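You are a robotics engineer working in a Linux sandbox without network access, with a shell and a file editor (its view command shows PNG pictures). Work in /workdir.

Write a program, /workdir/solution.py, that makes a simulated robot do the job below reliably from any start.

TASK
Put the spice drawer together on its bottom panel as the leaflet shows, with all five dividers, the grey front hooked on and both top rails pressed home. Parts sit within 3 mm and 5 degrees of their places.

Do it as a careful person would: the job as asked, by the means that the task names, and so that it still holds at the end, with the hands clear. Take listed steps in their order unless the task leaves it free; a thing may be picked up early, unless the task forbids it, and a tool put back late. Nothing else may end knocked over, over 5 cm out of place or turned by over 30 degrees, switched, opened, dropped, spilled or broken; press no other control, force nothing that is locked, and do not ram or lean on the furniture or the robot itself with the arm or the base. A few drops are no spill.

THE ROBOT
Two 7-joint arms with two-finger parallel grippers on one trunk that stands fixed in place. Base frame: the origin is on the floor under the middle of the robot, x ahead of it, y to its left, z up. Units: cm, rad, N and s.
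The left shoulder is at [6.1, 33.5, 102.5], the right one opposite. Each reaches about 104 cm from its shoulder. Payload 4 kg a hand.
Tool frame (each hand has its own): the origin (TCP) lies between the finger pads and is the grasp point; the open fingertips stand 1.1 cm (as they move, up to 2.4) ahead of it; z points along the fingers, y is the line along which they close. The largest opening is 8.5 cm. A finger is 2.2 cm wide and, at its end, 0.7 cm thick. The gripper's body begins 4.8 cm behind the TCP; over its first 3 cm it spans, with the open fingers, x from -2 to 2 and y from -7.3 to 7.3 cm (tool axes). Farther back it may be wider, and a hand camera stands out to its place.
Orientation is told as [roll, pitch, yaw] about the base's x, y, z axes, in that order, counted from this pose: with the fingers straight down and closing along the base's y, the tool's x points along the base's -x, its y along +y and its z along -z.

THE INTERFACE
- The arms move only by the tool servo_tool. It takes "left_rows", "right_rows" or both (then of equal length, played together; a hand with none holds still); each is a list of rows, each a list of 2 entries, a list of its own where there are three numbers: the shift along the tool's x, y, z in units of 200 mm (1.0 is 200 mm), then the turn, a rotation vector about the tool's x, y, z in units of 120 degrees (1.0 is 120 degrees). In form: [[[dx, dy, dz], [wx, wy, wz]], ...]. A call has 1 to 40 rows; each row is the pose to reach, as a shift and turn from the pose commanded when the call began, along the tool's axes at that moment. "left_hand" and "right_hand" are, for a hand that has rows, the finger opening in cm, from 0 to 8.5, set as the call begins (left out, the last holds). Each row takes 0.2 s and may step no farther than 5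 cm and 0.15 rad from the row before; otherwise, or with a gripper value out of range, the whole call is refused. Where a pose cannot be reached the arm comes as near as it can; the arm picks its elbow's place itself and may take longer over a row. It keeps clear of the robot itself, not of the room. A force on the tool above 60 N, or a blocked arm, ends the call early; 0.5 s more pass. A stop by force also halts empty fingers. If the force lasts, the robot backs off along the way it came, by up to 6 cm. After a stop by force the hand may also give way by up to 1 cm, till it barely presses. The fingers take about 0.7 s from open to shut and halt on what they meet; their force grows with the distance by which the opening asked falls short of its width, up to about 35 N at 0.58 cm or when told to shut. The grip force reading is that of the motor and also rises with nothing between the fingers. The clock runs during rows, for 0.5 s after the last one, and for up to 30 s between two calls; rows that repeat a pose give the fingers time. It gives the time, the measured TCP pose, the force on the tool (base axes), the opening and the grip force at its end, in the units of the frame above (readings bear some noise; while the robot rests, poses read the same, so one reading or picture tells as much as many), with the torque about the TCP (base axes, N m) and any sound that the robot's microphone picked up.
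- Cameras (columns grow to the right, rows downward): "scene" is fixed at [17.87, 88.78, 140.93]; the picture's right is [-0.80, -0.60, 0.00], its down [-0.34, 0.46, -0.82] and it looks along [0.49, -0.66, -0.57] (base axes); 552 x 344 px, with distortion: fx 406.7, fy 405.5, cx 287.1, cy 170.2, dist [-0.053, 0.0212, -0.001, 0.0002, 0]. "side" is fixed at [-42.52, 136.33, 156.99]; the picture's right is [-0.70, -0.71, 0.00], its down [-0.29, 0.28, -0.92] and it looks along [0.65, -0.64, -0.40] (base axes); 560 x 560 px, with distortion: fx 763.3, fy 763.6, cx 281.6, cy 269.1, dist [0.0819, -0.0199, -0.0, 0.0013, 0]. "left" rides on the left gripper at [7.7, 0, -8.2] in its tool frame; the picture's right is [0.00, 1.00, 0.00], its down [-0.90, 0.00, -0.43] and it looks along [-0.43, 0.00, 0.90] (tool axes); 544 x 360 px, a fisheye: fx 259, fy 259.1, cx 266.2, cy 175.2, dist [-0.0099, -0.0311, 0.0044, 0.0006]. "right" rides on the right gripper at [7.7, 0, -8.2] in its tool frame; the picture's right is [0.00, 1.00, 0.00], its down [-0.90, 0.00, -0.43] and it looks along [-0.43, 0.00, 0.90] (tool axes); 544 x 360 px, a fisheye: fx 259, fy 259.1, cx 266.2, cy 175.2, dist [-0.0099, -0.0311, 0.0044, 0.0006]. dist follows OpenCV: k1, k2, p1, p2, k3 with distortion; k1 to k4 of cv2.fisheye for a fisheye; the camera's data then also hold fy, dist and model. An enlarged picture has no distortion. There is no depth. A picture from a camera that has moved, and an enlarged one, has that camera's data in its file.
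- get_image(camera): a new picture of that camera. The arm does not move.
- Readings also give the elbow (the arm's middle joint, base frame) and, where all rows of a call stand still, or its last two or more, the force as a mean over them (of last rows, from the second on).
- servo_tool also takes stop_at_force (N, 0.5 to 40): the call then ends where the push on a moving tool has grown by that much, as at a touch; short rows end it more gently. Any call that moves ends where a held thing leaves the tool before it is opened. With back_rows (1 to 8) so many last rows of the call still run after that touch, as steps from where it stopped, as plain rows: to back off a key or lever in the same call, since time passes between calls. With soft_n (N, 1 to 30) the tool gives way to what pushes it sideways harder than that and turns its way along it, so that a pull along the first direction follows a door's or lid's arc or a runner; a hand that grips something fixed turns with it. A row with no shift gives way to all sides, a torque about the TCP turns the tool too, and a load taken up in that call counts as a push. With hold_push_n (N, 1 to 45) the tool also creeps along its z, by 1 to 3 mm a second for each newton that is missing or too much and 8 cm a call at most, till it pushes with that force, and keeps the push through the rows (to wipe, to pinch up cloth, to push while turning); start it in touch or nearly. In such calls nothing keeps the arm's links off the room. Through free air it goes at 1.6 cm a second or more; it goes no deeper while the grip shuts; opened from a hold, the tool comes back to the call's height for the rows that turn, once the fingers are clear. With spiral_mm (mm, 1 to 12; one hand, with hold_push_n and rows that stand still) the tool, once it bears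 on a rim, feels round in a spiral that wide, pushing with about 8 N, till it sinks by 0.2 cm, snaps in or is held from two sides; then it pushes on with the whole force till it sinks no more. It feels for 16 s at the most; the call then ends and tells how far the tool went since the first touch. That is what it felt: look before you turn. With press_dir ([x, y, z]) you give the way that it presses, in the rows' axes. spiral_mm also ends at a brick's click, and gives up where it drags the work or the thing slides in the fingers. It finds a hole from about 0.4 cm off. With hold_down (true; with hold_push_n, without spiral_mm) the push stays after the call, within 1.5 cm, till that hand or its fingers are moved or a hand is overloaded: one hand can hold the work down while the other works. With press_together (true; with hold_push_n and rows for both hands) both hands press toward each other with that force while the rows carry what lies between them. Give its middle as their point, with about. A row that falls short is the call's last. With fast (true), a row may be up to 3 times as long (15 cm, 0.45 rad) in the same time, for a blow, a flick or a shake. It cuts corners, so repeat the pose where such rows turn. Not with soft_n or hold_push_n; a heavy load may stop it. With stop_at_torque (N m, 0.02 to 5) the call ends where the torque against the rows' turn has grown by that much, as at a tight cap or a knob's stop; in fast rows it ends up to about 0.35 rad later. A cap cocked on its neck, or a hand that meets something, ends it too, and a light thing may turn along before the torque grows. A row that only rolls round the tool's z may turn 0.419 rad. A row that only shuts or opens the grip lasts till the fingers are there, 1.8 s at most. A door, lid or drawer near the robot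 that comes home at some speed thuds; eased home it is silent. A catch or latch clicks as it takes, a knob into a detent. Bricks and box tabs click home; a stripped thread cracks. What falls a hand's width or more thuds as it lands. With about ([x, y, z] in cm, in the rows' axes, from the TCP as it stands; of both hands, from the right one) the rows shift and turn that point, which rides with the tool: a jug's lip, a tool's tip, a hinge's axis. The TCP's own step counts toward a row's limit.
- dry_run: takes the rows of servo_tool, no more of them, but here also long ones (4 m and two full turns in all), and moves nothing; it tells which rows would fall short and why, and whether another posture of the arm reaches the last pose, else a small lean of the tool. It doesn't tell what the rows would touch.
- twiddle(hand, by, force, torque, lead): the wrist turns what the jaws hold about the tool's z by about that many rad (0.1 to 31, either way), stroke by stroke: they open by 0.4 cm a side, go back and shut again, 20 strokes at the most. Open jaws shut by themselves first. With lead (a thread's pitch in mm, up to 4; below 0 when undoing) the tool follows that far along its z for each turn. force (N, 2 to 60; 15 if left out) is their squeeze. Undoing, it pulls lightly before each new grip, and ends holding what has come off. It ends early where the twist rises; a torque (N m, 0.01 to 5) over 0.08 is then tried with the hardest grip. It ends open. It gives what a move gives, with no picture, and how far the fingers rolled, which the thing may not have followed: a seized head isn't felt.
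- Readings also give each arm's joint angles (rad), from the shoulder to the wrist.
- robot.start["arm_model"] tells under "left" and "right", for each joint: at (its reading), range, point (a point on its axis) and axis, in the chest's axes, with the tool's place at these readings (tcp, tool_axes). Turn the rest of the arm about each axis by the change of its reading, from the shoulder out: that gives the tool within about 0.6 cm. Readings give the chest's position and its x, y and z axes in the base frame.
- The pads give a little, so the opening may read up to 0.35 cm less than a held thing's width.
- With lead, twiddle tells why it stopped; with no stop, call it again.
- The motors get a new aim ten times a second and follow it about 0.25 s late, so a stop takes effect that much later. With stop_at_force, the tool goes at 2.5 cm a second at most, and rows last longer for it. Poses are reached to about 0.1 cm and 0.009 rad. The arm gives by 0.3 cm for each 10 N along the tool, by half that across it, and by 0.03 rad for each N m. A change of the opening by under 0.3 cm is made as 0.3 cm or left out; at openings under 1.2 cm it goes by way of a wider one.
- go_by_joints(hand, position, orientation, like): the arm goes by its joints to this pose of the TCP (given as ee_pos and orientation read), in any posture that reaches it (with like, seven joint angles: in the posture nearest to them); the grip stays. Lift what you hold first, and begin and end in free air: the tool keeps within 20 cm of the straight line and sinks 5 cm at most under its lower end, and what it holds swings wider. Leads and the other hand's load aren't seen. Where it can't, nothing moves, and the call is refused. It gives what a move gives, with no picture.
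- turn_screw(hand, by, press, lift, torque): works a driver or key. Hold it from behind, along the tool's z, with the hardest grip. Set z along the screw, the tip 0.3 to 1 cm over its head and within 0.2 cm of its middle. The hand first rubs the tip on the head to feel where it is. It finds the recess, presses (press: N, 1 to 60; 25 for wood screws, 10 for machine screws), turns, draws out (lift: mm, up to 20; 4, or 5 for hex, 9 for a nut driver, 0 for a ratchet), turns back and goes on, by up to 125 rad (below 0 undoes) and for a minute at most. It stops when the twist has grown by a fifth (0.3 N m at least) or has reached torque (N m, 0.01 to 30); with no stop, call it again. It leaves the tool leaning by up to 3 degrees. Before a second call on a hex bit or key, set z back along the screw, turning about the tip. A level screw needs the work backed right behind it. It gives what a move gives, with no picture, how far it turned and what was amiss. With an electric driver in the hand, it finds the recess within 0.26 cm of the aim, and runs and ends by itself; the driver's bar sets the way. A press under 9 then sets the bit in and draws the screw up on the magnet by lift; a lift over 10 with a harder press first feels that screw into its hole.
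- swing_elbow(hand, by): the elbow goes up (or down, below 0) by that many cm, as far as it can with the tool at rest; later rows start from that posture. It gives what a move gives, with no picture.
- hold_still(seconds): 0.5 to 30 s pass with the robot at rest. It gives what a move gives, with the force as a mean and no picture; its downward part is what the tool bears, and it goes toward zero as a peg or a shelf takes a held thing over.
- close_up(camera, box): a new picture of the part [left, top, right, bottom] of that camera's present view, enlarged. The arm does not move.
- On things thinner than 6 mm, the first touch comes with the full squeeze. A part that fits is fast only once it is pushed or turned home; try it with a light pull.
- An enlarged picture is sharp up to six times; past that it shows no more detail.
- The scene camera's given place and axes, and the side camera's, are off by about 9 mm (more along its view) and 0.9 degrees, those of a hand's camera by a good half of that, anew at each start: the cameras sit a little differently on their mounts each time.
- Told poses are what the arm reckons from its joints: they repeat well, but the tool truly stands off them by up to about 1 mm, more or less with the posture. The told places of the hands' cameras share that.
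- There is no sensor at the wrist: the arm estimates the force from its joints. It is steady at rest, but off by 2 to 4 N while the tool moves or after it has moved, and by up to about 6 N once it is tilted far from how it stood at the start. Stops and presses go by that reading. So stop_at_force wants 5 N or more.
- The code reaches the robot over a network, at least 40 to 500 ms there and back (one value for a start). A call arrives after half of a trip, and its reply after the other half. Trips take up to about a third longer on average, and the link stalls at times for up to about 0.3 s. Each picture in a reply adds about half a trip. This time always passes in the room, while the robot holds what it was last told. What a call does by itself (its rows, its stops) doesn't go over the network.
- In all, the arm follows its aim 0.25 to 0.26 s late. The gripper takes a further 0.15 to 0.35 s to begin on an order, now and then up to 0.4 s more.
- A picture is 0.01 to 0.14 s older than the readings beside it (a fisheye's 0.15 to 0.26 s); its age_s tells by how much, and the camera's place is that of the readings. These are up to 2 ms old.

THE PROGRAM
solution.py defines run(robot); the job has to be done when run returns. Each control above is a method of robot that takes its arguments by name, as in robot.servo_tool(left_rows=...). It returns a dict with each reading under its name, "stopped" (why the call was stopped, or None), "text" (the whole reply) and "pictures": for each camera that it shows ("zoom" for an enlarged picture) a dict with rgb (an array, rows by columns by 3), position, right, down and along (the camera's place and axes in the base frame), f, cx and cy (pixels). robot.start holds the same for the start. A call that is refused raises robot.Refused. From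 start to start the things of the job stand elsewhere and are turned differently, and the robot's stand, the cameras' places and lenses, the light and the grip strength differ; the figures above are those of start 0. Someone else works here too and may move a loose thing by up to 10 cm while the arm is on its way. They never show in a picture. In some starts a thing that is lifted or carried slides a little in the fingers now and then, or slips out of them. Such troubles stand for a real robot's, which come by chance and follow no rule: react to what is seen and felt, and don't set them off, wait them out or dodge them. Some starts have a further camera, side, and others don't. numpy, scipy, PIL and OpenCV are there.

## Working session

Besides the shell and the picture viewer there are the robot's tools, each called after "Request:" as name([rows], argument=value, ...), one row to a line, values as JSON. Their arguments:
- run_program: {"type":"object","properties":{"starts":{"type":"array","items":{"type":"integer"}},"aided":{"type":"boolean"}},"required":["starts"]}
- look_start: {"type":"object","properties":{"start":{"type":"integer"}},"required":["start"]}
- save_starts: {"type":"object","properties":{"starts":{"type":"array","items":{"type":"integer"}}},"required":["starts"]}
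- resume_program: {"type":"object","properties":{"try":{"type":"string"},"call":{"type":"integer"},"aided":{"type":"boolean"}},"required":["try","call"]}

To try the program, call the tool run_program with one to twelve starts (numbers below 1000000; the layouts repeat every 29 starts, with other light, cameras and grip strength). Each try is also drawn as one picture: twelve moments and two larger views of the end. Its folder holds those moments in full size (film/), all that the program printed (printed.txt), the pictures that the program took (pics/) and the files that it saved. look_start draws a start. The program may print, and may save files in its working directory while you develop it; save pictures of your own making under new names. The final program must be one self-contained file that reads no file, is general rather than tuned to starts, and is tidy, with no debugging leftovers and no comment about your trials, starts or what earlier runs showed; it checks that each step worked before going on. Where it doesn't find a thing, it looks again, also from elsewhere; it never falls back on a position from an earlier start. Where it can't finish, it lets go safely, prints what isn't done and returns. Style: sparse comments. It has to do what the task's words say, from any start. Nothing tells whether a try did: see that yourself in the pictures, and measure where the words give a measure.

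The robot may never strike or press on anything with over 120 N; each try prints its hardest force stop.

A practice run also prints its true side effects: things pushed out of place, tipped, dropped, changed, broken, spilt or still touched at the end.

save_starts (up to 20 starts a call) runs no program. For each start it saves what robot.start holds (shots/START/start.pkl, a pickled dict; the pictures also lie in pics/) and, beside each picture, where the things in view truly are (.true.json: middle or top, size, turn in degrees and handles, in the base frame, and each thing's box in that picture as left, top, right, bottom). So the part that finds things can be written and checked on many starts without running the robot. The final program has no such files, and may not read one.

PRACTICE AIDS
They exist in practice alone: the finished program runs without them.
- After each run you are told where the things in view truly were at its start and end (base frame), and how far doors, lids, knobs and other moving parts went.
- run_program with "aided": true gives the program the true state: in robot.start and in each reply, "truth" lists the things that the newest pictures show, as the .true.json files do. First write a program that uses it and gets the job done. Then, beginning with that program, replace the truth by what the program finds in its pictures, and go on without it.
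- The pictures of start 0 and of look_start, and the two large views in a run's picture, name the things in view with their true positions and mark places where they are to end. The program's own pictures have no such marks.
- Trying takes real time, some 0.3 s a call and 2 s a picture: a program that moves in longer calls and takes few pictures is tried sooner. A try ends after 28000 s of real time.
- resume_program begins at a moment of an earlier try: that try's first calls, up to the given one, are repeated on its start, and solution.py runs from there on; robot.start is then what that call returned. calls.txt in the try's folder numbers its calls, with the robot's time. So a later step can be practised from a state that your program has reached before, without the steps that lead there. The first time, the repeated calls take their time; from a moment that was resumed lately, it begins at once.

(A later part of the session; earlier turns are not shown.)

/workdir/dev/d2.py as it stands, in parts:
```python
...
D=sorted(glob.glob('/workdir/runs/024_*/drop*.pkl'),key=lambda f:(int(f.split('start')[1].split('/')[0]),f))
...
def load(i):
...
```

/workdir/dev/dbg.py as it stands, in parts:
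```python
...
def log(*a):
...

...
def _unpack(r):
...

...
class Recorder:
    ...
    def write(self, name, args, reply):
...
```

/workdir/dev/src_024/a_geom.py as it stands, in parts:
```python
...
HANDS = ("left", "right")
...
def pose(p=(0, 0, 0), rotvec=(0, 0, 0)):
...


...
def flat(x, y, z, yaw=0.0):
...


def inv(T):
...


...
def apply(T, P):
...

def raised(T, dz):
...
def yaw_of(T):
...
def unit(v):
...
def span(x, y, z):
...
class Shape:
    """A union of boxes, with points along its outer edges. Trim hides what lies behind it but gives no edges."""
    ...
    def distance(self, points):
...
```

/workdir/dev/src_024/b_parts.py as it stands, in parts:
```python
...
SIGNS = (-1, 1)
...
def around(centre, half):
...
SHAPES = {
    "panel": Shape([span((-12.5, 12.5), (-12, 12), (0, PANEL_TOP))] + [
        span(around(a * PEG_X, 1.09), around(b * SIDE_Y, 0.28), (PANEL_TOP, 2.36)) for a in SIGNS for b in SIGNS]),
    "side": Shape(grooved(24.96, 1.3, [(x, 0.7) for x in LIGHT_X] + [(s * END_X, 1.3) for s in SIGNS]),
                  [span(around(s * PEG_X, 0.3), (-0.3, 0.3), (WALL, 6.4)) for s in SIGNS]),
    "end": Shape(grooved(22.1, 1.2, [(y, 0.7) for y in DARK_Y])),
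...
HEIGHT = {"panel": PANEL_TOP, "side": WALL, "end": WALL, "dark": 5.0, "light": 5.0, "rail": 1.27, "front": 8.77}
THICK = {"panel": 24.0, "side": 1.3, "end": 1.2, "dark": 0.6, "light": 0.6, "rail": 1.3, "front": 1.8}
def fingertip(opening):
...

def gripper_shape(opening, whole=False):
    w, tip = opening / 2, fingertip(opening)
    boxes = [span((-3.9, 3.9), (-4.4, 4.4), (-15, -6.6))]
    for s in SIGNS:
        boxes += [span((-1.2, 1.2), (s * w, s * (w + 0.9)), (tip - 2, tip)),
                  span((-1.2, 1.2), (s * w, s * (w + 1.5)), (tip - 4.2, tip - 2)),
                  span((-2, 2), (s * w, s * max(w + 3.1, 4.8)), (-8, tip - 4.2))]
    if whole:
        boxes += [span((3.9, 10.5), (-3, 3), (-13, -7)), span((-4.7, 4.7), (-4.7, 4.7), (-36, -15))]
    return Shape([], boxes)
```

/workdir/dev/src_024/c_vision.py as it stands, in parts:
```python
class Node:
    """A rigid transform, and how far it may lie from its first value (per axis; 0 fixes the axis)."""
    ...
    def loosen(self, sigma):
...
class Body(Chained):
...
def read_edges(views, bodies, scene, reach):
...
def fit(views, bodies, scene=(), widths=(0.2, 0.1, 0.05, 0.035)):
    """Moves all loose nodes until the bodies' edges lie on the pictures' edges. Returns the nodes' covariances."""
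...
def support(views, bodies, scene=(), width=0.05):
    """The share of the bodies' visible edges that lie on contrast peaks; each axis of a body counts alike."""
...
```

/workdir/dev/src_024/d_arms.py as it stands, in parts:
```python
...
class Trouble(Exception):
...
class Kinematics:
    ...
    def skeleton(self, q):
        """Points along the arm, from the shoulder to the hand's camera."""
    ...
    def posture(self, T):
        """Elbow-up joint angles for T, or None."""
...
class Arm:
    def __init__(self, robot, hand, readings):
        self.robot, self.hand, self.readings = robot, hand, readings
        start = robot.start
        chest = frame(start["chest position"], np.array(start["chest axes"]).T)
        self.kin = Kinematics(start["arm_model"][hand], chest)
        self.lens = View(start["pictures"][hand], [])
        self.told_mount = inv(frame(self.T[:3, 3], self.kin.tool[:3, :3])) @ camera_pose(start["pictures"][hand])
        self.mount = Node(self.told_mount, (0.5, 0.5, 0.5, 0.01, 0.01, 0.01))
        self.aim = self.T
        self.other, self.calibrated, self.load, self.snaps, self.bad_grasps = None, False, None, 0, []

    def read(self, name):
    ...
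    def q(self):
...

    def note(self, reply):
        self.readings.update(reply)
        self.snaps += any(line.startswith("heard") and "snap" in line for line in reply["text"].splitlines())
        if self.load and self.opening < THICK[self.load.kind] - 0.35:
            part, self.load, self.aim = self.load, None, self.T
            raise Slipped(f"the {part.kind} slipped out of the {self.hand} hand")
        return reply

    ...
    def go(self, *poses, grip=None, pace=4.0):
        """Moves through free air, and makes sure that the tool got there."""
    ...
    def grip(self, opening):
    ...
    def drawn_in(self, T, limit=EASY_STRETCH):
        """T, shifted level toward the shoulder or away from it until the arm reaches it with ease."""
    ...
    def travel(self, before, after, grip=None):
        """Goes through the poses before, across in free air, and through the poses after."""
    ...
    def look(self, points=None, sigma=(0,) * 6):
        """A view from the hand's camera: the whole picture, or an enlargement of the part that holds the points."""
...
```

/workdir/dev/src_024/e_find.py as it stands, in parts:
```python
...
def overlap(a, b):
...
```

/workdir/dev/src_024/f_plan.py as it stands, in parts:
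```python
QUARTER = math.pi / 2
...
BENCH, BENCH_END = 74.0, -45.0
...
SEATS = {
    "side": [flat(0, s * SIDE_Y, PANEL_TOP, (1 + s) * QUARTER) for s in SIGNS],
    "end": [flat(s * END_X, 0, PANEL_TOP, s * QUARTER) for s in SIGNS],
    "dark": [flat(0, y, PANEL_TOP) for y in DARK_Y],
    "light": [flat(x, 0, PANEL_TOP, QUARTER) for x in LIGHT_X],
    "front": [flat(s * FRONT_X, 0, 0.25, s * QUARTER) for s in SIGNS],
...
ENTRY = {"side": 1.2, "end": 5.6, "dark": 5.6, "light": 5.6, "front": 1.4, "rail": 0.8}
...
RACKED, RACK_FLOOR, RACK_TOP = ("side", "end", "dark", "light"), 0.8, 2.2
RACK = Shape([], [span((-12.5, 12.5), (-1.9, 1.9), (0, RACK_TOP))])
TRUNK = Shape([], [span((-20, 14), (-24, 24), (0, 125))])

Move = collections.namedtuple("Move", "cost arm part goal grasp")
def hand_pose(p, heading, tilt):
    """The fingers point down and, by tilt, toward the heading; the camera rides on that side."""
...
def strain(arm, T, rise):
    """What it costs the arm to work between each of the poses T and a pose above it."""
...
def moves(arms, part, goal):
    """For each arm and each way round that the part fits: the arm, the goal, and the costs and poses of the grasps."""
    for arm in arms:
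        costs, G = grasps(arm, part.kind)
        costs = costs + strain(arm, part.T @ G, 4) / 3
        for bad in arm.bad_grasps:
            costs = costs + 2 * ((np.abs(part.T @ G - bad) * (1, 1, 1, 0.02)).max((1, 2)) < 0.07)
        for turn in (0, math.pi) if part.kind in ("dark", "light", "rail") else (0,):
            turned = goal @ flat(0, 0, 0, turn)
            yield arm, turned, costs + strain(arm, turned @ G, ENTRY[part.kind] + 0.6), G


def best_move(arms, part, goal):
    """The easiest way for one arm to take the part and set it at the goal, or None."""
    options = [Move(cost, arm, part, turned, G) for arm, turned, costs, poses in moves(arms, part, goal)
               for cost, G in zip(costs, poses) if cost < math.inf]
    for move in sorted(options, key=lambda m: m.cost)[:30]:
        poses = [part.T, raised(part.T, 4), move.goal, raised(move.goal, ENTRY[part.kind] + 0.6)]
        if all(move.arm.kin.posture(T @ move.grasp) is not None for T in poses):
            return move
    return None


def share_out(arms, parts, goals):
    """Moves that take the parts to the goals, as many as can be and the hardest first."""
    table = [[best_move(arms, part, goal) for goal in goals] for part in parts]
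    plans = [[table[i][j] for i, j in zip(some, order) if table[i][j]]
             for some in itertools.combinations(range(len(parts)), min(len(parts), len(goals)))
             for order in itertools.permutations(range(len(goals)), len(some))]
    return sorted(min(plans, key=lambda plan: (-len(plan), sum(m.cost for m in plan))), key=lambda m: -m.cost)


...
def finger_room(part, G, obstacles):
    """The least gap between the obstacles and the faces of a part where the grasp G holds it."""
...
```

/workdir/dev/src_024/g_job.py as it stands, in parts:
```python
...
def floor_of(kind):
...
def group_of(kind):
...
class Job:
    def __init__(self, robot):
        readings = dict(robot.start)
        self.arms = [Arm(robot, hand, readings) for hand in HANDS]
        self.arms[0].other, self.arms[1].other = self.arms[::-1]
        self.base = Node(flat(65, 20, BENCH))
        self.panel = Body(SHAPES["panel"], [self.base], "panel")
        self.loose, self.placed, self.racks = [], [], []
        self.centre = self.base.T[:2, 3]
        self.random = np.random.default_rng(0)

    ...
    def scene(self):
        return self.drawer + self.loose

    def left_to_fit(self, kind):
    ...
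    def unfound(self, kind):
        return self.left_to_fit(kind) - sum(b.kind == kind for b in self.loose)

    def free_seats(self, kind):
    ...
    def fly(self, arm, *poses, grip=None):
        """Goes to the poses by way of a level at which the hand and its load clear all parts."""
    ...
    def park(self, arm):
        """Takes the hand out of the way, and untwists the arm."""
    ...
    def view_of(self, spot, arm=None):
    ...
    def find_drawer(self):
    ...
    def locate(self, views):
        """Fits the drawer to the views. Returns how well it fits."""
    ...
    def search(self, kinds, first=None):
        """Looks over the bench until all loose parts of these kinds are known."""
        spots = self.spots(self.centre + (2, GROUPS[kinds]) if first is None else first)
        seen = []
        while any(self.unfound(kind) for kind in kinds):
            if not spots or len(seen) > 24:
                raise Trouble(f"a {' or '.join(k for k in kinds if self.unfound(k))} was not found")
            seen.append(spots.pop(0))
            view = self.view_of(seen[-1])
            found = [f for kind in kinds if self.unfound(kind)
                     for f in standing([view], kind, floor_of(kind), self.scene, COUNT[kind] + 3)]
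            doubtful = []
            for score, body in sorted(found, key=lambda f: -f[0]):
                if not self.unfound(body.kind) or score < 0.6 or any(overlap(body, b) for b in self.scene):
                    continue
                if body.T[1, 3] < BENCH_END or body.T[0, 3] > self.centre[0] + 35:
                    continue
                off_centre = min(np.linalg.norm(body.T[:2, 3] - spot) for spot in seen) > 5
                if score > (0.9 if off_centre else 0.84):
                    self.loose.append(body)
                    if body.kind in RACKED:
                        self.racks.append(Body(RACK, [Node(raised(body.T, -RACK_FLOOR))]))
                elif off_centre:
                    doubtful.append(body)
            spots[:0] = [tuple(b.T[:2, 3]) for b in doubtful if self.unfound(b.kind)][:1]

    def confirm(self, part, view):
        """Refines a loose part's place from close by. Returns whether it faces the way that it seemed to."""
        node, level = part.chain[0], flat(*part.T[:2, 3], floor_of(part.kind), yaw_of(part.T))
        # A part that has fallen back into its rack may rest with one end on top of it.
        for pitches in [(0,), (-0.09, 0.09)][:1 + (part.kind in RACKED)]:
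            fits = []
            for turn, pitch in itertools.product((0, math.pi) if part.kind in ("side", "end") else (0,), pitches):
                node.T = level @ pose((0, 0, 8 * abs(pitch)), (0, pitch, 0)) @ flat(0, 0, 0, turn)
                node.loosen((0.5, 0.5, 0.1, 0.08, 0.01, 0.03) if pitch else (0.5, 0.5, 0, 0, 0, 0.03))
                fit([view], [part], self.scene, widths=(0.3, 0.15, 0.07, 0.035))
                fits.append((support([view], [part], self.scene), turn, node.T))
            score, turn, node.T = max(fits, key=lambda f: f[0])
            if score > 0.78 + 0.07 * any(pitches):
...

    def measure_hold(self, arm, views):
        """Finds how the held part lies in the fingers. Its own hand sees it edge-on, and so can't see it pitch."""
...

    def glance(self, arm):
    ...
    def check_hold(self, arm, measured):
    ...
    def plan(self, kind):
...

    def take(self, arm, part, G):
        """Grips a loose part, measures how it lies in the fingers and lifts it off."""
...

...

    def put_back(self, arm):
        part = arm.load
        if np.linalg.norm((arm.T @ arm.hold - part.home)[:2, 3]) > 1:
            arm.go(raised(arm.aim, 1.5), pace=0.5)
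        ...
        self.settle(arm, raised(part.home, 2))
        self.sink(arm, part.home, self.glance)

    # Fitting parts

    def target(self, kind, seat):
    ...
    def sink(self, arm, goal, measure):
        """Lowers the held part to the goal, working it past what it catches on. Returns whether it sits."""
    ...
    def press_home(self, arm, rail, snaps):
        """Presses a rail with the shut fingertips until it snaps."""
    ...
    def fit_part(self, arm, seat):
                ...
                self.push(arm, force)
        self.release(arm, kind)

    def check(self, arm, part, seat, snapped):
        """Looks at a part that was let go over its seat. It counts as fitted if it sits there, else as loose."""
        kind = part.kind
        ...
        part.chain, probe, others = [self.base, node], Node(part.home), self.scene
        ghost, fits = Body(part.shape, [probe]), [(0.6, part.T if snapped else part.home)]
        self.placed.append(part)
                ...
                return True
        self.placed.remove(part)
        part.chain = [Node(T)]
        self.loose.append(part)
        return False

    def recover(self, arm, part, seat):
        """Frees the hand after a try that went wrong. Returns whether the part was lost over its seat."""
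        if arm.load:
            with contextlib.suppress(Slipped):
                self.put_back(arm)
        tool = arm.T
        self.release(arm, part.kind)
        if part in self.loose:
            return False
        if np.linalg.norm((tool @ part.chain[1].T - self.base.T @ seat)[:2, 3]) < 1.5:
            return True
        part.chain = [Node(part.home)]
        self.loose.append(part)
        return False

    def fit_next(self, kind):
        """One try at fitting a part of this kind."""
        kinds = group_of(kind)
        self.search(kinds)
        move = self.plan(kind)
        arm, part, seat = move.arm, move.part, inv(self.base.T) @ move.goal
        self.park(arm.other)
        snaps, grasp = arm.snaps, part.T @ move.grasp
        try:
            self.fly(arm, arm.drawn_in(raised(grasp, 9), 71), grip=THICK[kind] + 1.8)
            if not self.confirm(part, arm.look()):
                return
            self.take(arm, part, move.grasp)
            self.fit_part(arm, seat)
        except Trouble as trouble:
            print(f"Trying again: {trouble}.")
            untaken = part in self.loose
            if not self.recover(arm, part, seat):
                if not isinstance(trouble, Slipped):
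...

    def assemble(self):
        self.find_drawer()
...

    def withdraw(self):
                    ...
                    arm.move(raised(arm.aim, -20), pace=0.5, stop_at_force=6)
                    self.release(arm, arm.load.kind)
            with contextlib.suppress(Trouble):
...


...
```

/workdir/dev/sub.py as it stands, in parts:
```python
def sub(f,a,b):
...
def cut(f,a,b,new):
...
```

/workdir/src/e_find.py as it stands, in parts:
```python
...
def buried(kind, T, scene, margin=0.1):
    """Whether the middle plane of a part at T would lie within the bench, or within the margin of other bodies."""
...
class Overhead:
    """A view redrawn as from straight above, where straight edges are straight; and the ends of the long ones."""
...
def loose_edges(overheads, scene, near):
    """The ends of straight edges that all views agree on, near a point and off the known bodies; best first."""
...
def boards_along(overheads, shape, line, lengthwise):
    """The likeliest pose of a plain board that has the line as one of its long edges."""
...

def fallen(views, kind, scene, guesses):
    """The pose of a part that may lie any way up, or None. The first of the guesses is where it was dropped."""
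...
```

View /workdir/view/m.png

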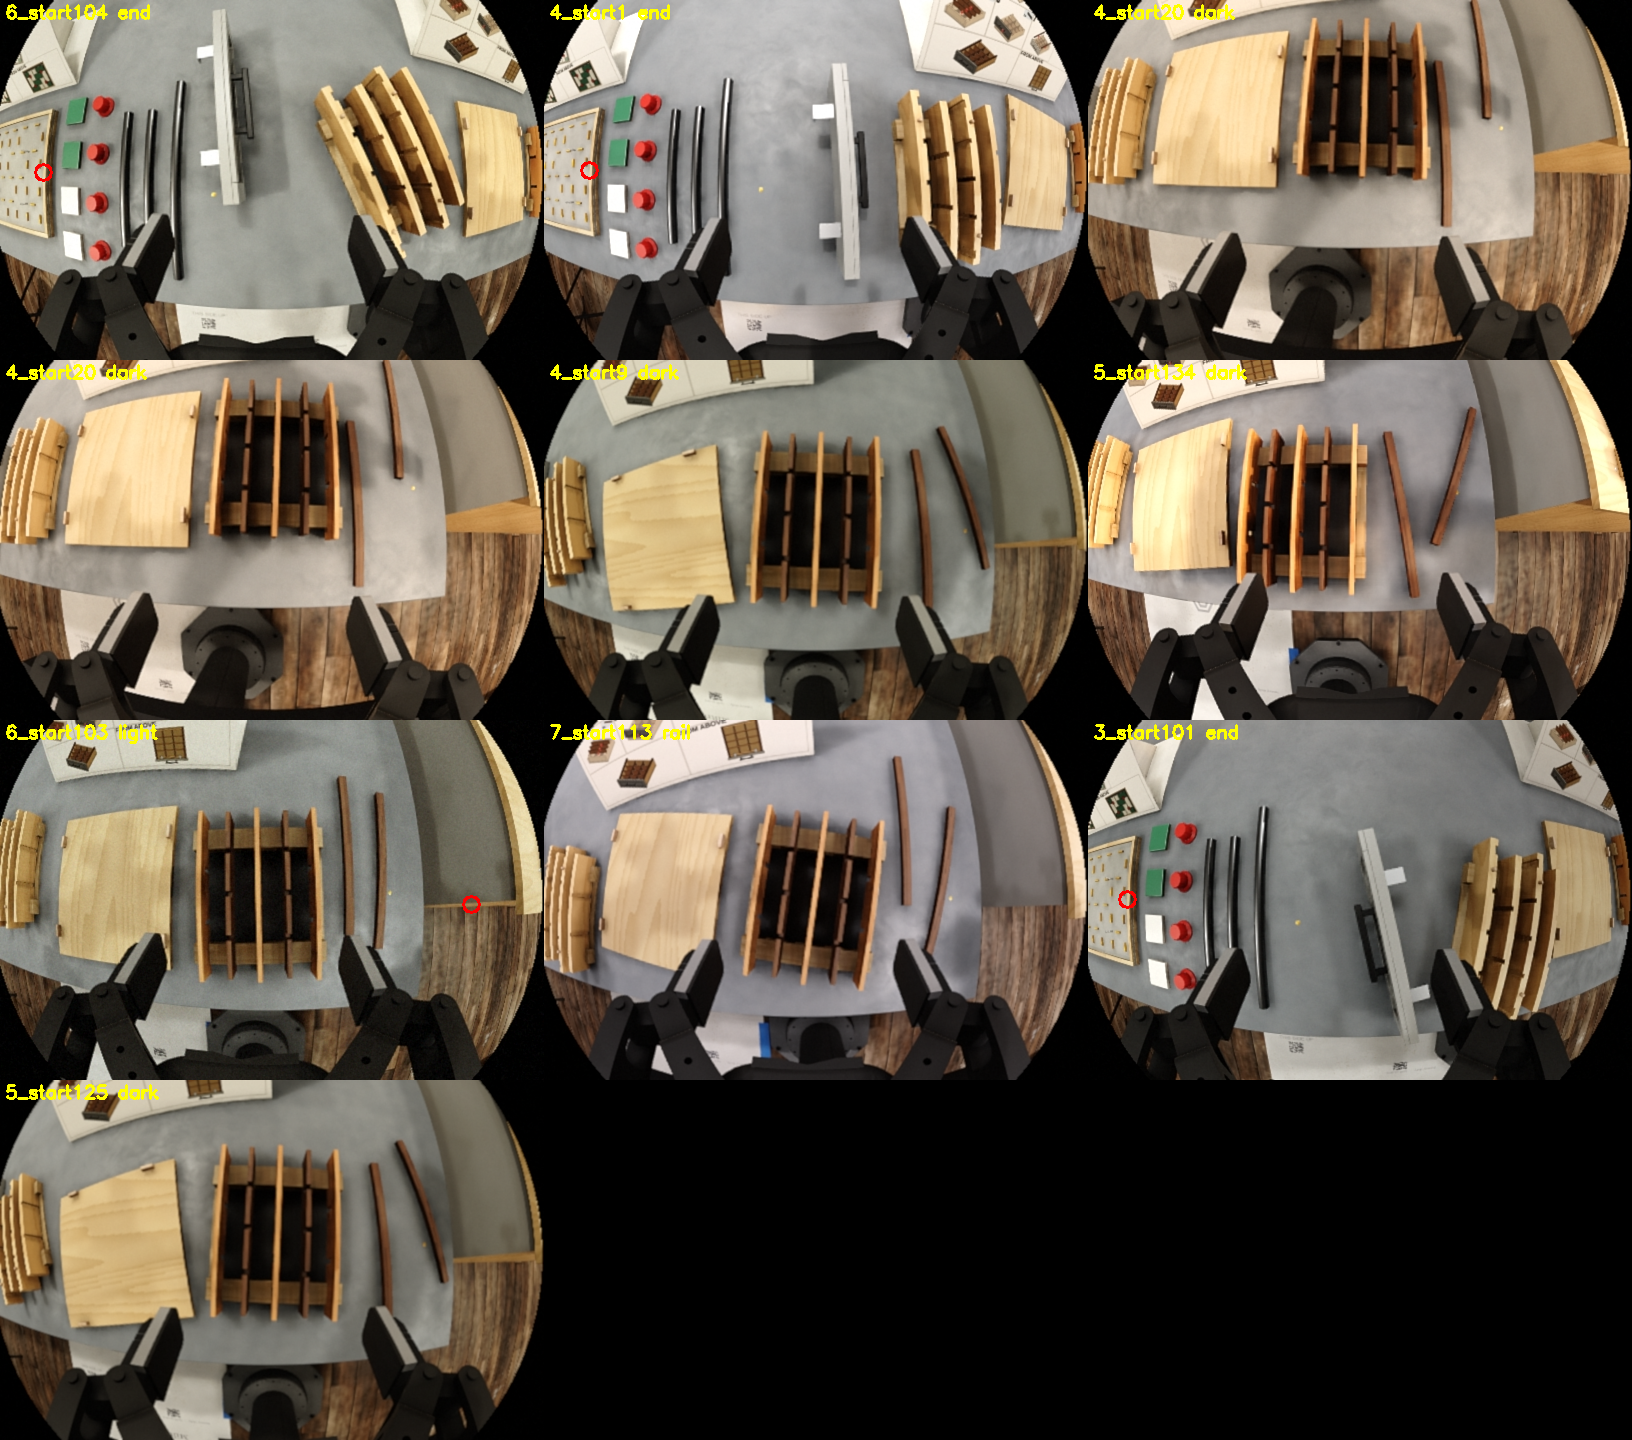

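```bash
cd /workdir && python3 - <<'E'
exec(open('/workdir/dev/sub.py').read())
# ---- parts
cut('b_parts.py','def gripper_shape(',None,'''def gripper_boxes(opening, whole=False):
    w, tip = opening / 2, fingertip(opening)
    boxes = [span((-3.9, 3.9), (-4.4, 4.4), (-15, -6.6))]
    for s in SIGNS:
        boxes += [span((-1.2, 1.2), (s * w, s * (w + 0.9)), (tip - 2, tip)),
                  span((-1.2, 1.2), (s * w, s * (w + 1.5)), (tip - 4.2, tip - 2)),
                  span((-2, 2), (s * w, s * max(w + 3.1, 4.8)), (-8, tip - 4.2))]
    if whole:
        boxes += [span((3.9, 10.5), (-3, 3), (-13, -7)), span((-4.7, 4.7), (-4.7, 4.7), (-36, -15))]
    return boxes


def gripper_shape(opening, whole=False):
    return Shape([], gripper_boxes(opening, whole))


@functools.cache
def solid_gripper(opening):
    return Shape(gripper_boxes(opening, whole=True), step=1.0)
''')
# ---- arms
sub('d_arms.py','''        self.other, self.calibrated, self.load, self.snaps, self.bad_grasps = None, False, None, 0, []
''','''        self.other, self.calibrated, self.snaps, self.bad_grasps = None, False, 0, []
        self.load, self.load_width = None, 0.0
''')
sub('d_arms.py','''        if self.load and self.opening < THICK[self.load.kind] - 0.35:
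            part, self.load, self.aim = self.load, None, self.T
''','''        if self.load and self.opening < self.load_width - 0.35:
            part, self.aim = self.unload(), self.T
''')
sub('d_arms.py','''    def note(self, reply):''','''    def unload(self):
        """Counts the held part as left where it is now."""
        part, T, self.load = self.load, self.T @ self.hold, None
        part.chain = [Node(T)]
        return part

    def note(self, reply):''')
# ---- finder
cut('e_find.py','def fallen(',None,'''def fallen(views, kind, scene, lost, guesses):
    """The pose of a part that was dropped at the pose lost and may lie any way up, or None."""
    shape, t = SHAPES[kind], THICK[kind] / 2
    plain = Shape([span(around(0, shape.hi[0]), (-t, t), (0, HEIGHT[kind]))], step=1.2)
    overheads = [Overhead(view, BENCH + 4) for view in views]
    boards = [boards_along(overheads, plain, line, lost[:3, 0]) for line in loose_edges(overheads, scene, lost[:3, 3])]
    boards = [T for _, T in sorted(boards, key=lambda b: -b[0]) if not buried(kind, T, scene)][:10]
    boards += [T @ pose((0, 0, HEIGHT[kind]), (math.pi, 0, 0)) for T in boards]
    fits = [(15, None)]
    for T, weight in [(T, 2) for T in guesses] + [(T, 1) for T in boards]:
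        body = Body(shape, [Node(T, (0.3, 0.3, 0.3, 0.1 / weight**3, 0.03, 0.03))])
        fit(views, [body], scene)
        if not buried(kind, body.T, scene):
            seen = sum(e.n for e in read_edges(views, [body], scene, 0.25))
            fits.append((weight * seen * (support(views, [body], scene) - 0.72), body.T))
    return max(fits, key=lambda f: f[0])[1]


def refit(views, part, scene):
    """Follows a standing part that may have been nudged."""
    node, start = part.chain[0], part.T
    fits = [(0.78, start)]
    for shift in (0, 0.4, -0.4, 0.8, -0.8):
        node.T = start @ pose((0, shift, 0))
        node.loosen((0.3, 0.3, 0.05, 0.03, 0.01, 0.02))
        fit(views, [part], scene)
        fits.append((support(views, [part], scene), node.T))
        if fits[-1][0] > 0.88:
            break
    node.T = max(fits, key=lambda f: f[0])[1]
''')
# ---- plan
cut('f_plan.py','def best_move(','def share_out','''def easy_moves(arms, part, goal):
    """The ways for one arm to take the part and set it at the goal, the easiest first."""
    options = [Move(cost, arm, part, turned, G) for arm, turned, costs, poses in moves(arms, part, goal)
               for cost, G in zip(costs, poses) if cost < math.inf]
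    for move in sorted(options, key=lambda m: m.cost)[:30]:
        poses = [part.T, raised(part.T, 4), move.goal, raised(move.goal, ENTRY[part.kind] + 0.6)]
        if all(move.arm.kin.posture(T @ move.grasp) is not None for T in poses):
            yield move


''')
sub('f_plan.py','best_move(arms, part, goal) for goal','next(easy_moves(arms, part, goal), None) for goal')
sub('f_plan.py','''TRUNK = Shape''','''COMBS = Shape([span(around(s * 8.2, 1.3), (-2.2, 2.2), (0, RACK_TOP)) for s in SIGNS],
              [span((-9.5, 9.5), (-2.2, 2.2), (0, RACK_FLOOR))])
TRUNK = Shape''')
s=open('/workdir/src/f_plan.py').read()
s+='''

def width_at(kind, G):
    return THICK[kind] if abs(G[1, 1]) > 0.5 else HEIGHT[kind]


def backed(G, distance):
    """A grasp, drawn straight off the side of the part that it comes from."""
    return pose(-distance * unit(G[:3, 2] * (0, 1, 1))) @ G


@functools.cache
def any_grasps(kind):
    """Costs and tool poses of grasps from all four long sides of a part."""
    found = []
    for quarter, x, heading, tilt, depth in itertools.product(
            range(4), (0, 3.2, -3.2, 6.4, -6.4, 9.8, -9.8), (0, math.pi), (0, 0.3, 0.65), (0.47, 1.1, 1.7, 2.3)):
        width, height = (HEIGHT[kind], THICK[kind]) if quarter % 2 else (THICK[kind], HEIGHT[kind])
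        if width < 7 and (tilt < 0.5 or (depth > 1 and not quarter % 2)):
            tip = hand_pose((x, 0, height / 2 - depth + 1.1 * math.sin(tilt)), heading, tilt)
            G = pose((0, 0, HEIGHT[kind] / 2), (quarter * QUARTER, 0, 0)) @ tip @ pose((0, 0, -fingertip(width)))
            found.append(((x / 8) ** 2 + (1 + 3 * tilt) / depth + 0.3 * (x * math.cos(heading) > 0), G))
    return found


def gap(a, b):
    """The least gap between two bodies."""
    return min(q.shape.distance(apply(inv(q.T) @ p.T, p.shape.points)).min(initial=9) for p, q in ((a, b), (b, a)))


def hands_clear(kind, G, H):
    """Whether two hands can hold a part by these grasps at once, and each come to it and leave it."""

    def hand(grasp, back):
        return Body(solid_gripper(width_at(kind, grasp) + 1.6), [Node(backed(grasp, back))])

    return all(gap(hand(G, a), hand(H, b)) > 1.5 for a, b in ((0, 0), (5, 0), (0, 5)))


def opening_for(arm, part, G, obstacles):
    """How far to open the fingers to get at a fallen part by the grasp G; None if it can't be had so."""
    T, width = part.T @ G, width_at(part.kind, G)
    near = [b for b in obstacles if np.linalg.norm((b.T - T)[:2, 3]) < 40]

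    def free(opening, back):
        hand = Body(solid_gripper(opening), [Node(part.T @ backed(G, back))])
        return apply(hand.T, hand.shape.points)[:, 2].min() > BENCH and all(gap(hand, b) > -0.03 for b in near)

    if free(width, 0) and all(arm.kin.posture(P) is not None for P in (T, part.T @ backed(G, 6), raised(T, 8))):
        return next((width + play for play in (1.6, 1.0, 0.5) if all(free(width + play, d) for d in (0, 2, 5))), None)
    return None


def meeting_pose(giver, G, H, kind):
    """Where the giver, holding a part by G, can offer it to the other hand's grasp H; or None."""
    arms = (giver, giver.other)
    P = np.array([flat(56, y, BENCH + 25, yaw * math.pi / 6) @ pose(rotvec=(roll * math.pi / 8, 0, 0))
                  for y, yaw, roll in itertools.product((0, 10, -10), range(12), range(16))])
    P = P @ pose((0, 0, -HEIGHT[kind] / 2))
    costs, spread = np.abs(P[:, 1, 3]) / 20, 0
    for arm, T in zip(arms, (P @ G, P @ H)):
        side = np.sign(arm.kin.shoulder[1])
        costs = costs + strain(arm, T, 0) + 4 * (1 - T[:, :3, 2] @ unit((0.4, -0.65 * side, -0.65))) + 50 * (T[:, 2, 2] > 0.1)
        spread = spread + side * (T[:, :3, :3] @ arm.kin.wrist + T[:, :3, 3])[:, 1]
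    costs[spread < 20] = np.inf
    for k in np.argsort(costs)[:min(12, (costs < 8).sum())]:
        postures = [arm.kin.posture(P[k] @ grasp) for arm, grasp in zip(arms, (G, H))]
        if all(q is not None for q in postures):
            first, second = (arm.kin.skeleton(q) for arm, q in zip(arms, postures))
            if np.linalg.norm(first[:13, None] - second[:13], axis=-1).min() > 20:
                return P[k]
    return None


def in_turn(kind, options, finals):
    """Arms and grasps for a stray part: those of the final moves, then those that need one handover, then the rest."""
    yield from ((move.arm, move.grasp) for move in finals)
    later = []
    for _, arm, G in sorted(options, key=lambda o: o[0]):
        if any(move.arm is not arm and hands_clear(kind, G, move.grasp) for move in finals):
            yield arm, G
        else:
            later.append((arm, G))
    yield from later
'''
open('/workdir/src/f_plan.py','w').write(s)

# ---- job
sub('g_job.py',"        self.loose, self.placed, self.racks = [], [], []\n","        self.loose, self.placed, self.strays, self.racks = [], [], [], []\n")
sub('g_job.py',"        return self.drawer + self.loose\n","        return self.drawer + self.loose + self.strays\n")
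sub('g_job.py',"sum(b.kind == kind for b in self.loose)\n","sum(b.kind == kind for b in self.loose + self.strays)\n")
sub('g_job.py','''                if not self.unfound(body.kind) or score < 0.6 or any(overlap(body, b) for b in self.scene):
                    continue
                if body.T[1, 3] < BENCH_END or body.T[0, 3] > self.centre[0] + 35:
                    continue
                off_centre = min(np.linalg.norm(body.T[:2, 3] - spot) for spot in seen) > 5
                if score > (0.9 if off_centre else 0.84):
''','''                kind, (x, y) = body.kind, body.T[:2, 3]
                if score < 0.6 or not BENCH_END < y < self.centre[1] + 72 or x > self.centre[0] + 30:
                    continue
                if not self.unfound(kind) or buried(kind, body.T, self.scene, THICK[kind] / 2 + 0.15):
                    continue
                off_centre = min(math.dist((x, y), spot) for spot in seen) > 5
                if score > (0.9 if off_centre else 0.84) and math.dist((x, y), view.T[:2, 3]) < 28:
''')
sub('g_job.py',"                    if body.kind in RACKED:","                    if kind in RACKED:")
cut('g_job.py','        node, level = part.chain[0], flat(','    def measure_hold','''        node, level, fits = part.chain[0], flat(*part.T[:2, 3], floor_of(part.kind), yaw_of(part.T)), []
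        for turn in (0, math.pi) if part.kind in ("side", "end") else (0,):
            node.T = level @ flat(0, 0, 0, turn)
            node.loosen((0.5, 0.5, 0, 0, 0, 0.03))
            fit([view], [part], self.scene, widths=(0.3, 0.15, 0.07, 0.035))
            fits.append((support([view], [part], self.scene), turn, node.T))
        score, turn, node.T = max(fits, key=lambda f: f[0])
        if score < 0.78:
            raise Trouble(f"the {part.kind} is not where it was")
        return not turn

''')
cut('g_job.py','    def take(self, arm','    def put_back','''    def close_on(self, arm, part, G, sigma, least_support):
        """Brings the open fingers to the grasp, shuts them, and measures how the part lies between them."""
        if arm.move(part.T @ G, stop_at_force=8, pace=0.5):
            raise Trouble(f"the fingers met something on their way to the {part.kind}")
        arm.grip(0)
        view, seen, others = arm.look(), Body(part.shape, [Node(part.T, sigma)]), [b for b in self.scene if b is not part]
        fit([view], [seen], others)
        if abs(arm.opening - width_at(part.kind, G)) > 0.25 or support([view], [seen], others) < least_support:
            raise Trouble(f"the fingers did not close on the {part.kind}")
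        arm.load, arm.load_width, part.first_hold = part, arm.opening, inv(view.chain[0].T) @ seen.T
        part.chain = [view.chain[0], Node(part.first_hold)]

    def take(self, kind):
        """Grips a loose part of this kind where it stands. Returns the move to go on with, or None."""
        move = self.plan(kind)
        arm, part, G = move.arm, move.part, move.grasp
        grasp = part.T @ G
        neighbours = [b for b in self.scene + self.racks * (kind not in RACKED) if b is not part]
        self.park(arm.other)
        try:
            self.fly(arm, arm.drawn_in(raised(grasp, 9), 71), grip=THICK[kind] + 1.8)
            if not self.confirm(part, arm.look()):
                return None
            play = np.clip(finger_room(part, G, neighbours) - 1.05, 0.2, 0.9)
            arm.go(raised(part.T @ G, 3.5), grip=THICK[kind] + 2 * play)
            self.close_on(arm, part, G, (0.2, 0.2, 0.03, 0.005, 0.003, 0.02), 0.75)
        except Trouble as trouble:
            print(f"Looking again: {trouble}.")
            self.release(arm, THICK[kind])
            arm.bad_grasps.append(grasp)
            self.loose = [b for b in self.loose if b.kind not in group_of(kind)]
            self.search(group_of(kind), grasp[:2, 3])
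            return None
        self.loose.remove(part)
        part.home = part.T
        return move

    def release(self, arm, width, way=(0, 0, 3.5)):
        if arm.load:
            arm.unload()
        arm.play([arm.T] * 2)
        arm.grip(width + 1.4)
        arm.move(pose(way) @ arm.aim, pace=2)

''')
sub('g_job.py',"        self.sink(arm, part.home, self.glance)\n","        return self.sink(arm, part.home, self.glance)\n")
sub('g_job.py','''    def put_back(self, arm):
''','''    def put_back(self, arm):
        """Sets the held part down where it was taken from. Returns whether it sits there."""
''')
sub('g_job.py','''    # Fitting parts
''','''    # Getting back a part that was dropped

    def seek(self, part):
        """Finds a stray part, from views all round the place where it was lost."""
        lost, others = part.T, [b for b in self.scene if b is not part]
        arm = min(self.arms, key=lambda a: math.dist(a.kin.shoulder, lost[:3, 3]))
        for shift in ((0, 0), (-4, 9), (-4, -9), (6, 0)):
            views = [self.view_of(lost[:2, 3] + shift + d, arm) for d in ((-6, -4), (2, -12), (6, 4), (-2, 12))]
            before = self.base.T
            if self.locate(views) < 0.72:
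                self.base.T = before
            for b in self.loose:
                refit(views, b, others)
            seats = [raised(self.base.T @ seat, z) for seat in self.free_seats(part.kind) for z in (0, ENTRY[part.kind])]
            T = fallen(views, part.kind, others, lost, [part.home] + seats)
            if T is not None:
                part.chain = [Node(T)]
                return
        raise Trouble(f"the dropped {part.kind} was not found")

    def approach(self, arm, part, G, opening):
        """Looks at a stray part from just off the grasp, and grips it."""
        arm.go(part.T @ backed(G, 6), grip=opening)
        part.chain[-1].loosen((0.15, 0.15, 0.15, 0.01, 0.005, 0.005))
        fit([arm.look()], [part], self.scene)
        arm.go(part.T @ backed(G, 3))
        self.close_on(arm, part, G, (0.15, 0.15, 0.15, 0.02, 0.01, 0.01), 0)

    def pick_up(self, part, finals):
        """Lifts a stray part by a grasp that is free. Returns the arm and the grasp, or None."""
        obstacles = [b for b in self.scene if b is not part] + [Body(COMBS, rack.chain) for rack in self.racks]
        options = [(cost + strain(arm, T[None], 8)[0] / 3 + 3 * (1 + T[2, 2]), arm, G)
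                   for arm in self.arms for cost, G in any_grasps(part.kind) for T in [part.T @ G] if T[2, 2] < -0.3]
        for arm, G in in_turn(part.kind, [o for o in options if o[0] < math.inf], finals):
            T, out = part.T @ G, part.T @ backed(G, 6)
            opening = T[2, 2] < -0.3 and not arm.failed_at(T) and opening_for(arm, part, G, obstacles)
            if not opening:
                continue
            self.park(arm.other)
            try:
                self.fly(arm, out, grip=opening)
                self.approach(arm, part, G, opening)
            except Trouble as trouble:
                print(f"Looking again: {trouble}.")
                self.release(arm, opening - 1.4, (out - T)[:3, 3])
                arm.bad_grasps.append(T)
                return None
            self.strays.remove(part)
            arm.go(raised(arm.aim, 2.5), pace=0.6)
            return arm, G
        return None

    def hand_over(self, giver, finals):
        """Passes the held part to the other hand. Returns that arm and its grasp."""
        part, taker, held, tries = giver.load, giver.other, inv(giver.hold), 0
        options = [(cost, taker, G) for cost, G in any_grasps(part.kind) if cost < 2.5 and abs(G[0, 3] - held[0, 3]) > 5]
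        for arm, G in in_turn(part.kind, options, finals):
            P = meeting_pose(giver, held, G, part.kind) if arm is taker and hands_clear(part.kind, held, G) else None
            if P is None or tries > 3:
                continue
            tries, width, aside = tries + 1, width_at(part.kind, G), pose((0, 0, -10))
            self.park(taker)
            giver.travel([giver.drawn_in(raised(giver.aim, max(BENCH + 22 - giver.aim[2, 3], 0)), 72)], [P @ held])
            try:
                taker.travel([], [P @ backed(G, 6) @ aside], grip=width + 1.6)
                views = [giver.look(), taker.look()]
                part.chain[0] = views[0].chain[0]
                part.chain[1].loosen((0.3, 0.3, 0.3, 0.03, 0.03, 0.03))
                fit(views, [part], self.scene, widths=(0.4, 0.2, 0.1, 0.05))
                self.approach(taker, part, G, width + 1.6)
            except Trouble as trouble:
                print(f"Trying again: {trouble}.")
                self.release(taker, width, (P @ backed(G, 6) - P @ G)[:3, 3])
                taker.move(taker.aim @ aside)
                continue
            giver.load = None
            self.release(giver, giver.load_width, (P @ backed(held, 6) - P @ held)[:3, 3])
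            giver.move(giver.aim @ aside)
            self.park(giver)
            return taker, G
        raise Trouble(f"the {part.kind} could not be passed to the {taker.hand} hand")

    def retrieve(self, part):
        """Picks up a stray part and passes it on until a hand holds it upright. Returns the move to go on with."""
        self.seek(part)
        at_home = Body(part.shape, [Node(part.home)], part.kind)
        finals = sorted((move for seat in self.free_seats(part.kind) for move in
                         itertools.islice(easy_moves(self.arms, at_home, self.base.T @ seat), 10)), key=lambda m: m.cost)
        try:
            held = self.pick_up(part, finals)
            for _ in range(4 * bool(held)):
                for move in finals:
                    if move.grasp is held[1]:
                        return move._replace(part=part)
                held = self.hand_over(held[0], finals)
        except Slipped as trouble:
            print(f"Looking again: {trouble}.")
            self.strays.append(part)
            return None
        if held:
            raise Trouble(f"no hand gets hold of the {part.kind} the right way up")
        return None

    # Fitting parts
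''')
sub('g_job.py',"        self.release(arm, kind)\n\n    def check","        self.release(arm, THICK[kind])\n\n    def check")
sub('g_job.py',"It counts as fitted if it sits there, else as loose.","It counts as fitted if it sits there.")
sub('g_job.py',"fits = Body(part.shape, [probe]), [(0.6, part.T if snapped else part.home)]","fits = Body(part.shape, [probe]), [(0.6, raised(part.T, 0 if snapped else 3))]")
cut('g_job.py','''        self.placed.remove(part)
''','    def assemble','''        self.placed.remove(part)
        part.chain = [Node(T)]
        return False

    def fit_next(self, kind):
        """One try at fitting a part of this kind."""
        self.search(group_of(kind))
        move = self.retrieve(self.strays[-1]) if self.strays else None
        if move is None and any(b.kind == kind for b in self.loose):
            move = self.take(kind)
        if move is None:
            return
        arm, part, seat, snaps = move.arm, move.part, inv(self.base.T) @ move.goal, move.arm.snaps
        try:
            arm.go(raised(arm.aim, 2.5), pace=0.8)
            self.check_hold(arm, self.glance(arm))
            self.fit_part(arm, seat)
        except Trouble as trouble:
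            print(f"Trying again: {trouble}.")
            back = False
            with contextlib.suppress(Slipped):
                back = arm.load and self.put_back(arm)
            self.release(arm, THICK[kind])
            if back:
                part.chain = [Node(part.home)]
                self.loose.append(part)
                if not isinstance(trouble, Slipped):
                    arm.bad_grasps.append(part.home @ move.grasp)
                    self.find_drawer()
                return
        over_seat = np.linalg.norm((part.T - self.base.T @ seat)[:2, 3]) < 1.5
        if not (over_seat and self.check(arm, part, seat, arm.snaps > snaps)):
            self.strays.append(part)
        elif kind == "rail":
            self.press_home(arm, part, snaps)
        self.park(arm.other)

''')
sub('g_job.py',"self.release(arm, arm.load.kind)","self.release(arm, arm.load_width)")
sub('d_arms.py','''    def unload(self):''','''    def failed_at(self, T):
        """How often a grasp at this pose (or at each of these) went wrong."""
        return sum((np.abs(T - bad) * (1, 1, 1, 0.02)).max((-2, -1)) < 0.07 for bad in self.bad_grasps)

    def unload(self):''')
sub('f_plan.py','''        costs = costs + strain(arm, part.T @ G, 4) / 3
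        for bad in arm.bad_grasps:
            costs = costs + 2 * ((np.abs(part.T @ G - bad) * (1, 1, 1, 0.02)).max((1, 2)) < 0.07)
''','''        costs = costs + strain(arm, part.T @ G, 4) / 3 + 2 * arm.failed_at(part.T @ G)
''')
E
cat > dev/d6.py <<'E'
# offline: plans picks and handovers for the drop samples
import sys,time
a=sys.argv[1:]; sys.argv=['x']
exec(open('/workdir/dev/d2.py').read())
exec(open('/workdir/dev/dbg.py').read().split('class EndOfLog')[0])
for i in [int(x) for x in a] or [i for i in range(24) if i not in (17,19,20)]:
    d,views,scene=load(i); kind=d['kind']; t0=time.time()
    class R: start=_unpack(pickle.load(open(D[i].rsplit('/',1)[0]+'/log.pkl','rb'))[2])
    rd=dict(R.start); arms=[Arm(R,h,rd) for h in HANDS]; arms[0].other,arms[1].other=arms[::-1]
    part=Body(SHAPES[kind],[Node(FOUND[i])],kind); home=Body(SHAPES[kind],[Node(d['home'])],kind)
    finals=sorted((m for seat in SEATS[kind] for m in itertools.islice(easy_moves(arms,home,scene[0].T@seat),10)),key=lambda m:m.cost)
    obstacles=scene+[Body(COMBS,[Node(T)]) for T in d['racks']]
    options=[(cost+strain(arm,T[None],8)[0]/3+3*(1+T[2,2]),arm,G) for arm in arms for cost,G in any_grasps(kind) for T in [part.T@G] if T[2,2]<-0.3]
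    def desc(arm,G): return f"{arm.hand[0]} p{G[:3,3].round(1)} z{G[:3,2].round(1)}"
    s=f"{i} {kind} {part.T[:3,3].round(0)} up {part.T[:3,2].round(1)}: "; held=None
    for arm,G in in_turn(kind,[o for o in options if o[0]<math.inf],finals):
        o=(part.T@G)[2,2]<-0.3 and opening_for(arm,part,G,obstacles)
        if o: held=(arm,G); s+=desc(arm,G)+f" o{o:.1f} ({time.time()-t0:.0f}s)"; break
    for _ in range(4*bool(held)):
        if any(m.grasp is held[1] for m in finals): s+=' DONE'; break
        giver,H=held; taker=giver.other
        options=[(c,taker,G) for c,G in any_grasps(kind) if c<2.5 and abs(G[0,3]-H[0,3])>5]
        for arm,G in in_turn(kind,options,finals):
            P=meeting_pose(giver,H,G,kind) if arm is taker and hands_clear(kind,H,G) else None
            if P is not None: held=(arm,G); s+=f"\n        -> {desc(arm,G)} at y{P[1,3]:.0f} x{P[:3,0].round(1)} up{P[:3,2].round(1)}"; break
        else: s+=' STUCK'; break
    print(s,f'{time.time()-t0:.0f}s',flush=True)
E
python3 dev/d6.py
```

```text
0 end [72. 29. 74.] up [ 0. -0.  1.]: l p[0.7 0.  5.6] z[-0.5  0.  -0.9] o2.8 (0s) DONE 0s
1 end [59. 20. 79.] up [ 0.1 -0.4  0.9]: l p[-0.7  0.   5.6] z[ 0.5  0.  -0.9] o2.8 (0s) DONE 0s
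2 dark [63. 23. 78.] up [ 0.2  1.  -0. ]: l p[3.2 0.  2.5] z[ 0.  1. -0.] o6.0 (0s)
        -> r p[-3.3  0.   5. ] z[ 0.6  0.  -0.8] at y11 x[-0.5  0.9  0. ] up[-0.8 -0.5  0.4] DONE 0s
3 dark [64. -3. 76.] up [-0.   0.8  0.6]:  2s
4 side [66. -2. 75.] up [-0.  0.  1.]: l p[-0.8  0.   5.6] z[ 0.6  0.  -0.8] o2.9 (0s) DONE 0s
5 side [64. 31. 77.] up [-0.  -0.5  0.9]: l p[0.  0.  7.5] z[ 0.  0. -1.] o2.9 (1s)
        -> r p[-6.4 -0.2  2.8] z[ 0.  1. -0.] at y-12 x[0.9 0.5 0. ] up[-0.4  0.6  0.7]
        -> l p[0.8 0.  5.6] z[-0.6  0.  -0.8] at y-11 x[0.5 0.9 0. ] up[-0.8  0.5  0.4] DONE 1s
6 end [72. 42. 74.] up [-0.  0.  1.]: l p[2.  0.  5.6] z[ 0.4  0.  -0.9] o2.8 (0s) DONE 0s
7 end [65. 39. 75.] up [ 0. -0.  1.]: l p[0.7 0.  5.6] z[-0.5  0.  -0.9] o2.8 (0s) DONE 0s
8 end [61. 25. 79.] up [-0.1 -1.  -0. ]: r p[-7.   1.   2.8] z[ 0.3 -1.   0. ] o7.2 (0s)
        -> l p[2.  0.  5.6] z[ 0.4  0.  -0.9] at y-1 x[-1.  0.  0.] up[0.  0.4 0.9] DONE 0s
9 end [59. 26. 77.] up [0.1 0.  1. ]: l p[0.7 0.  5.6] z[-0.5  0.  -0.9] o2.8 (0s) DONE 0s
10 dark [61. -2. 80.] up [-0.3  0.9  0.2]: l p[ 9.8 -0.   2.5] z[ 0. -1.  0.] o6.6 (0s)
        -> r p[-1.8  0.   5. ] z[-0.5  0.  -0.9] at y2 x[1. 0. 0.] up[ 0.  -0.9  0.4] DONE 1s
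11 dark [59. 12. 79.] up [-0.8  0.5 -0.1]: l p[-3.2 -0.   2.5] z[ 0. -1.  0.] o6.6 (0s)
        -> r p[3.3 0.  5. ] z[-0.6  0.  -0.8] at y11 x[ 0.5 -0.9  0. ] up[-0.8 -0.5  0.4] DONE 0s
12 dark [58. 25. 78.] up [-0.1  0.3  1. ]: l p[0.7 0.  5. ] z[-0.5  0.  -0.9] o2.2 (0s) DONE 0s
13 dark [61.  3. 77.] up [0.1 1.  0. ]:  1s
14 side [65. 32. 75.] up [-0.2 -1.   0.1]: l p[ 9.8 -1.4  2.8] z[ 0.  1. -0.] o7.2 (0s)
        -> r p[ 0.  -0.  -0.1] z[0. 0. 1.] at y-12 x[0.9 0.5 0. ] up[-0.4  0.6 -0.7]
        -> l p[3.5 0.  5.6] z[-0.8  0.  -0.7] at y8 x[-0.9  0.5  0. ] up[0.5 0.9 0. ] DONE 0s
15 side [57. 11. 76.] up [0.9 0.3 0. ]: r p[ 3.2 -1.4  2.8] z[ 0.  1. -0.] o7.2 (0s)
        -> l p[-3.5  0.   5.6] z[ 0.8  0.  -0.7] at y-1 x[ 0.5 -0.9  0. ] up[0.6 0.4 0.7] DONE 0s
16 light [68.  2. 76.] up [0.1 0.9 0.5]:  2s
18 end [53.  6. 76.] up [ 0.4  0.9 -0. ]: r p[-3.2  1.4  2.8] z[ 0. -1.  0.] o7.2 (0s)
        -> l p[3.2 0.  5.6] z[-0.5  0.  -0.9] at y8 x[-0.9  0.5  0. ] up[0.4 0.6 0.7] DONE 0s
21 light [65. 28. 81.] up [ 0.9  0.4 -0. ]: l p[-3.8  0.8  2.5] z[ 0.3 -1.   0. ] o6.6 (0s)
        -> r p[1. 0. 5.] z[-0.8  0.  -0.7] at y10 x[-0. -1.  0.] up[-1.  0.  0.] DONE 0s
22 light [57. 11. 77.] up [-0.1 -1.  -0. ]:  2s
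23 light [58. 28. 80.] up [-0.  0.  1.]: r p[0.7 0.  5. ] z[-0.5  0.  -0.9] o2.2 (0s) DONE 0s
```

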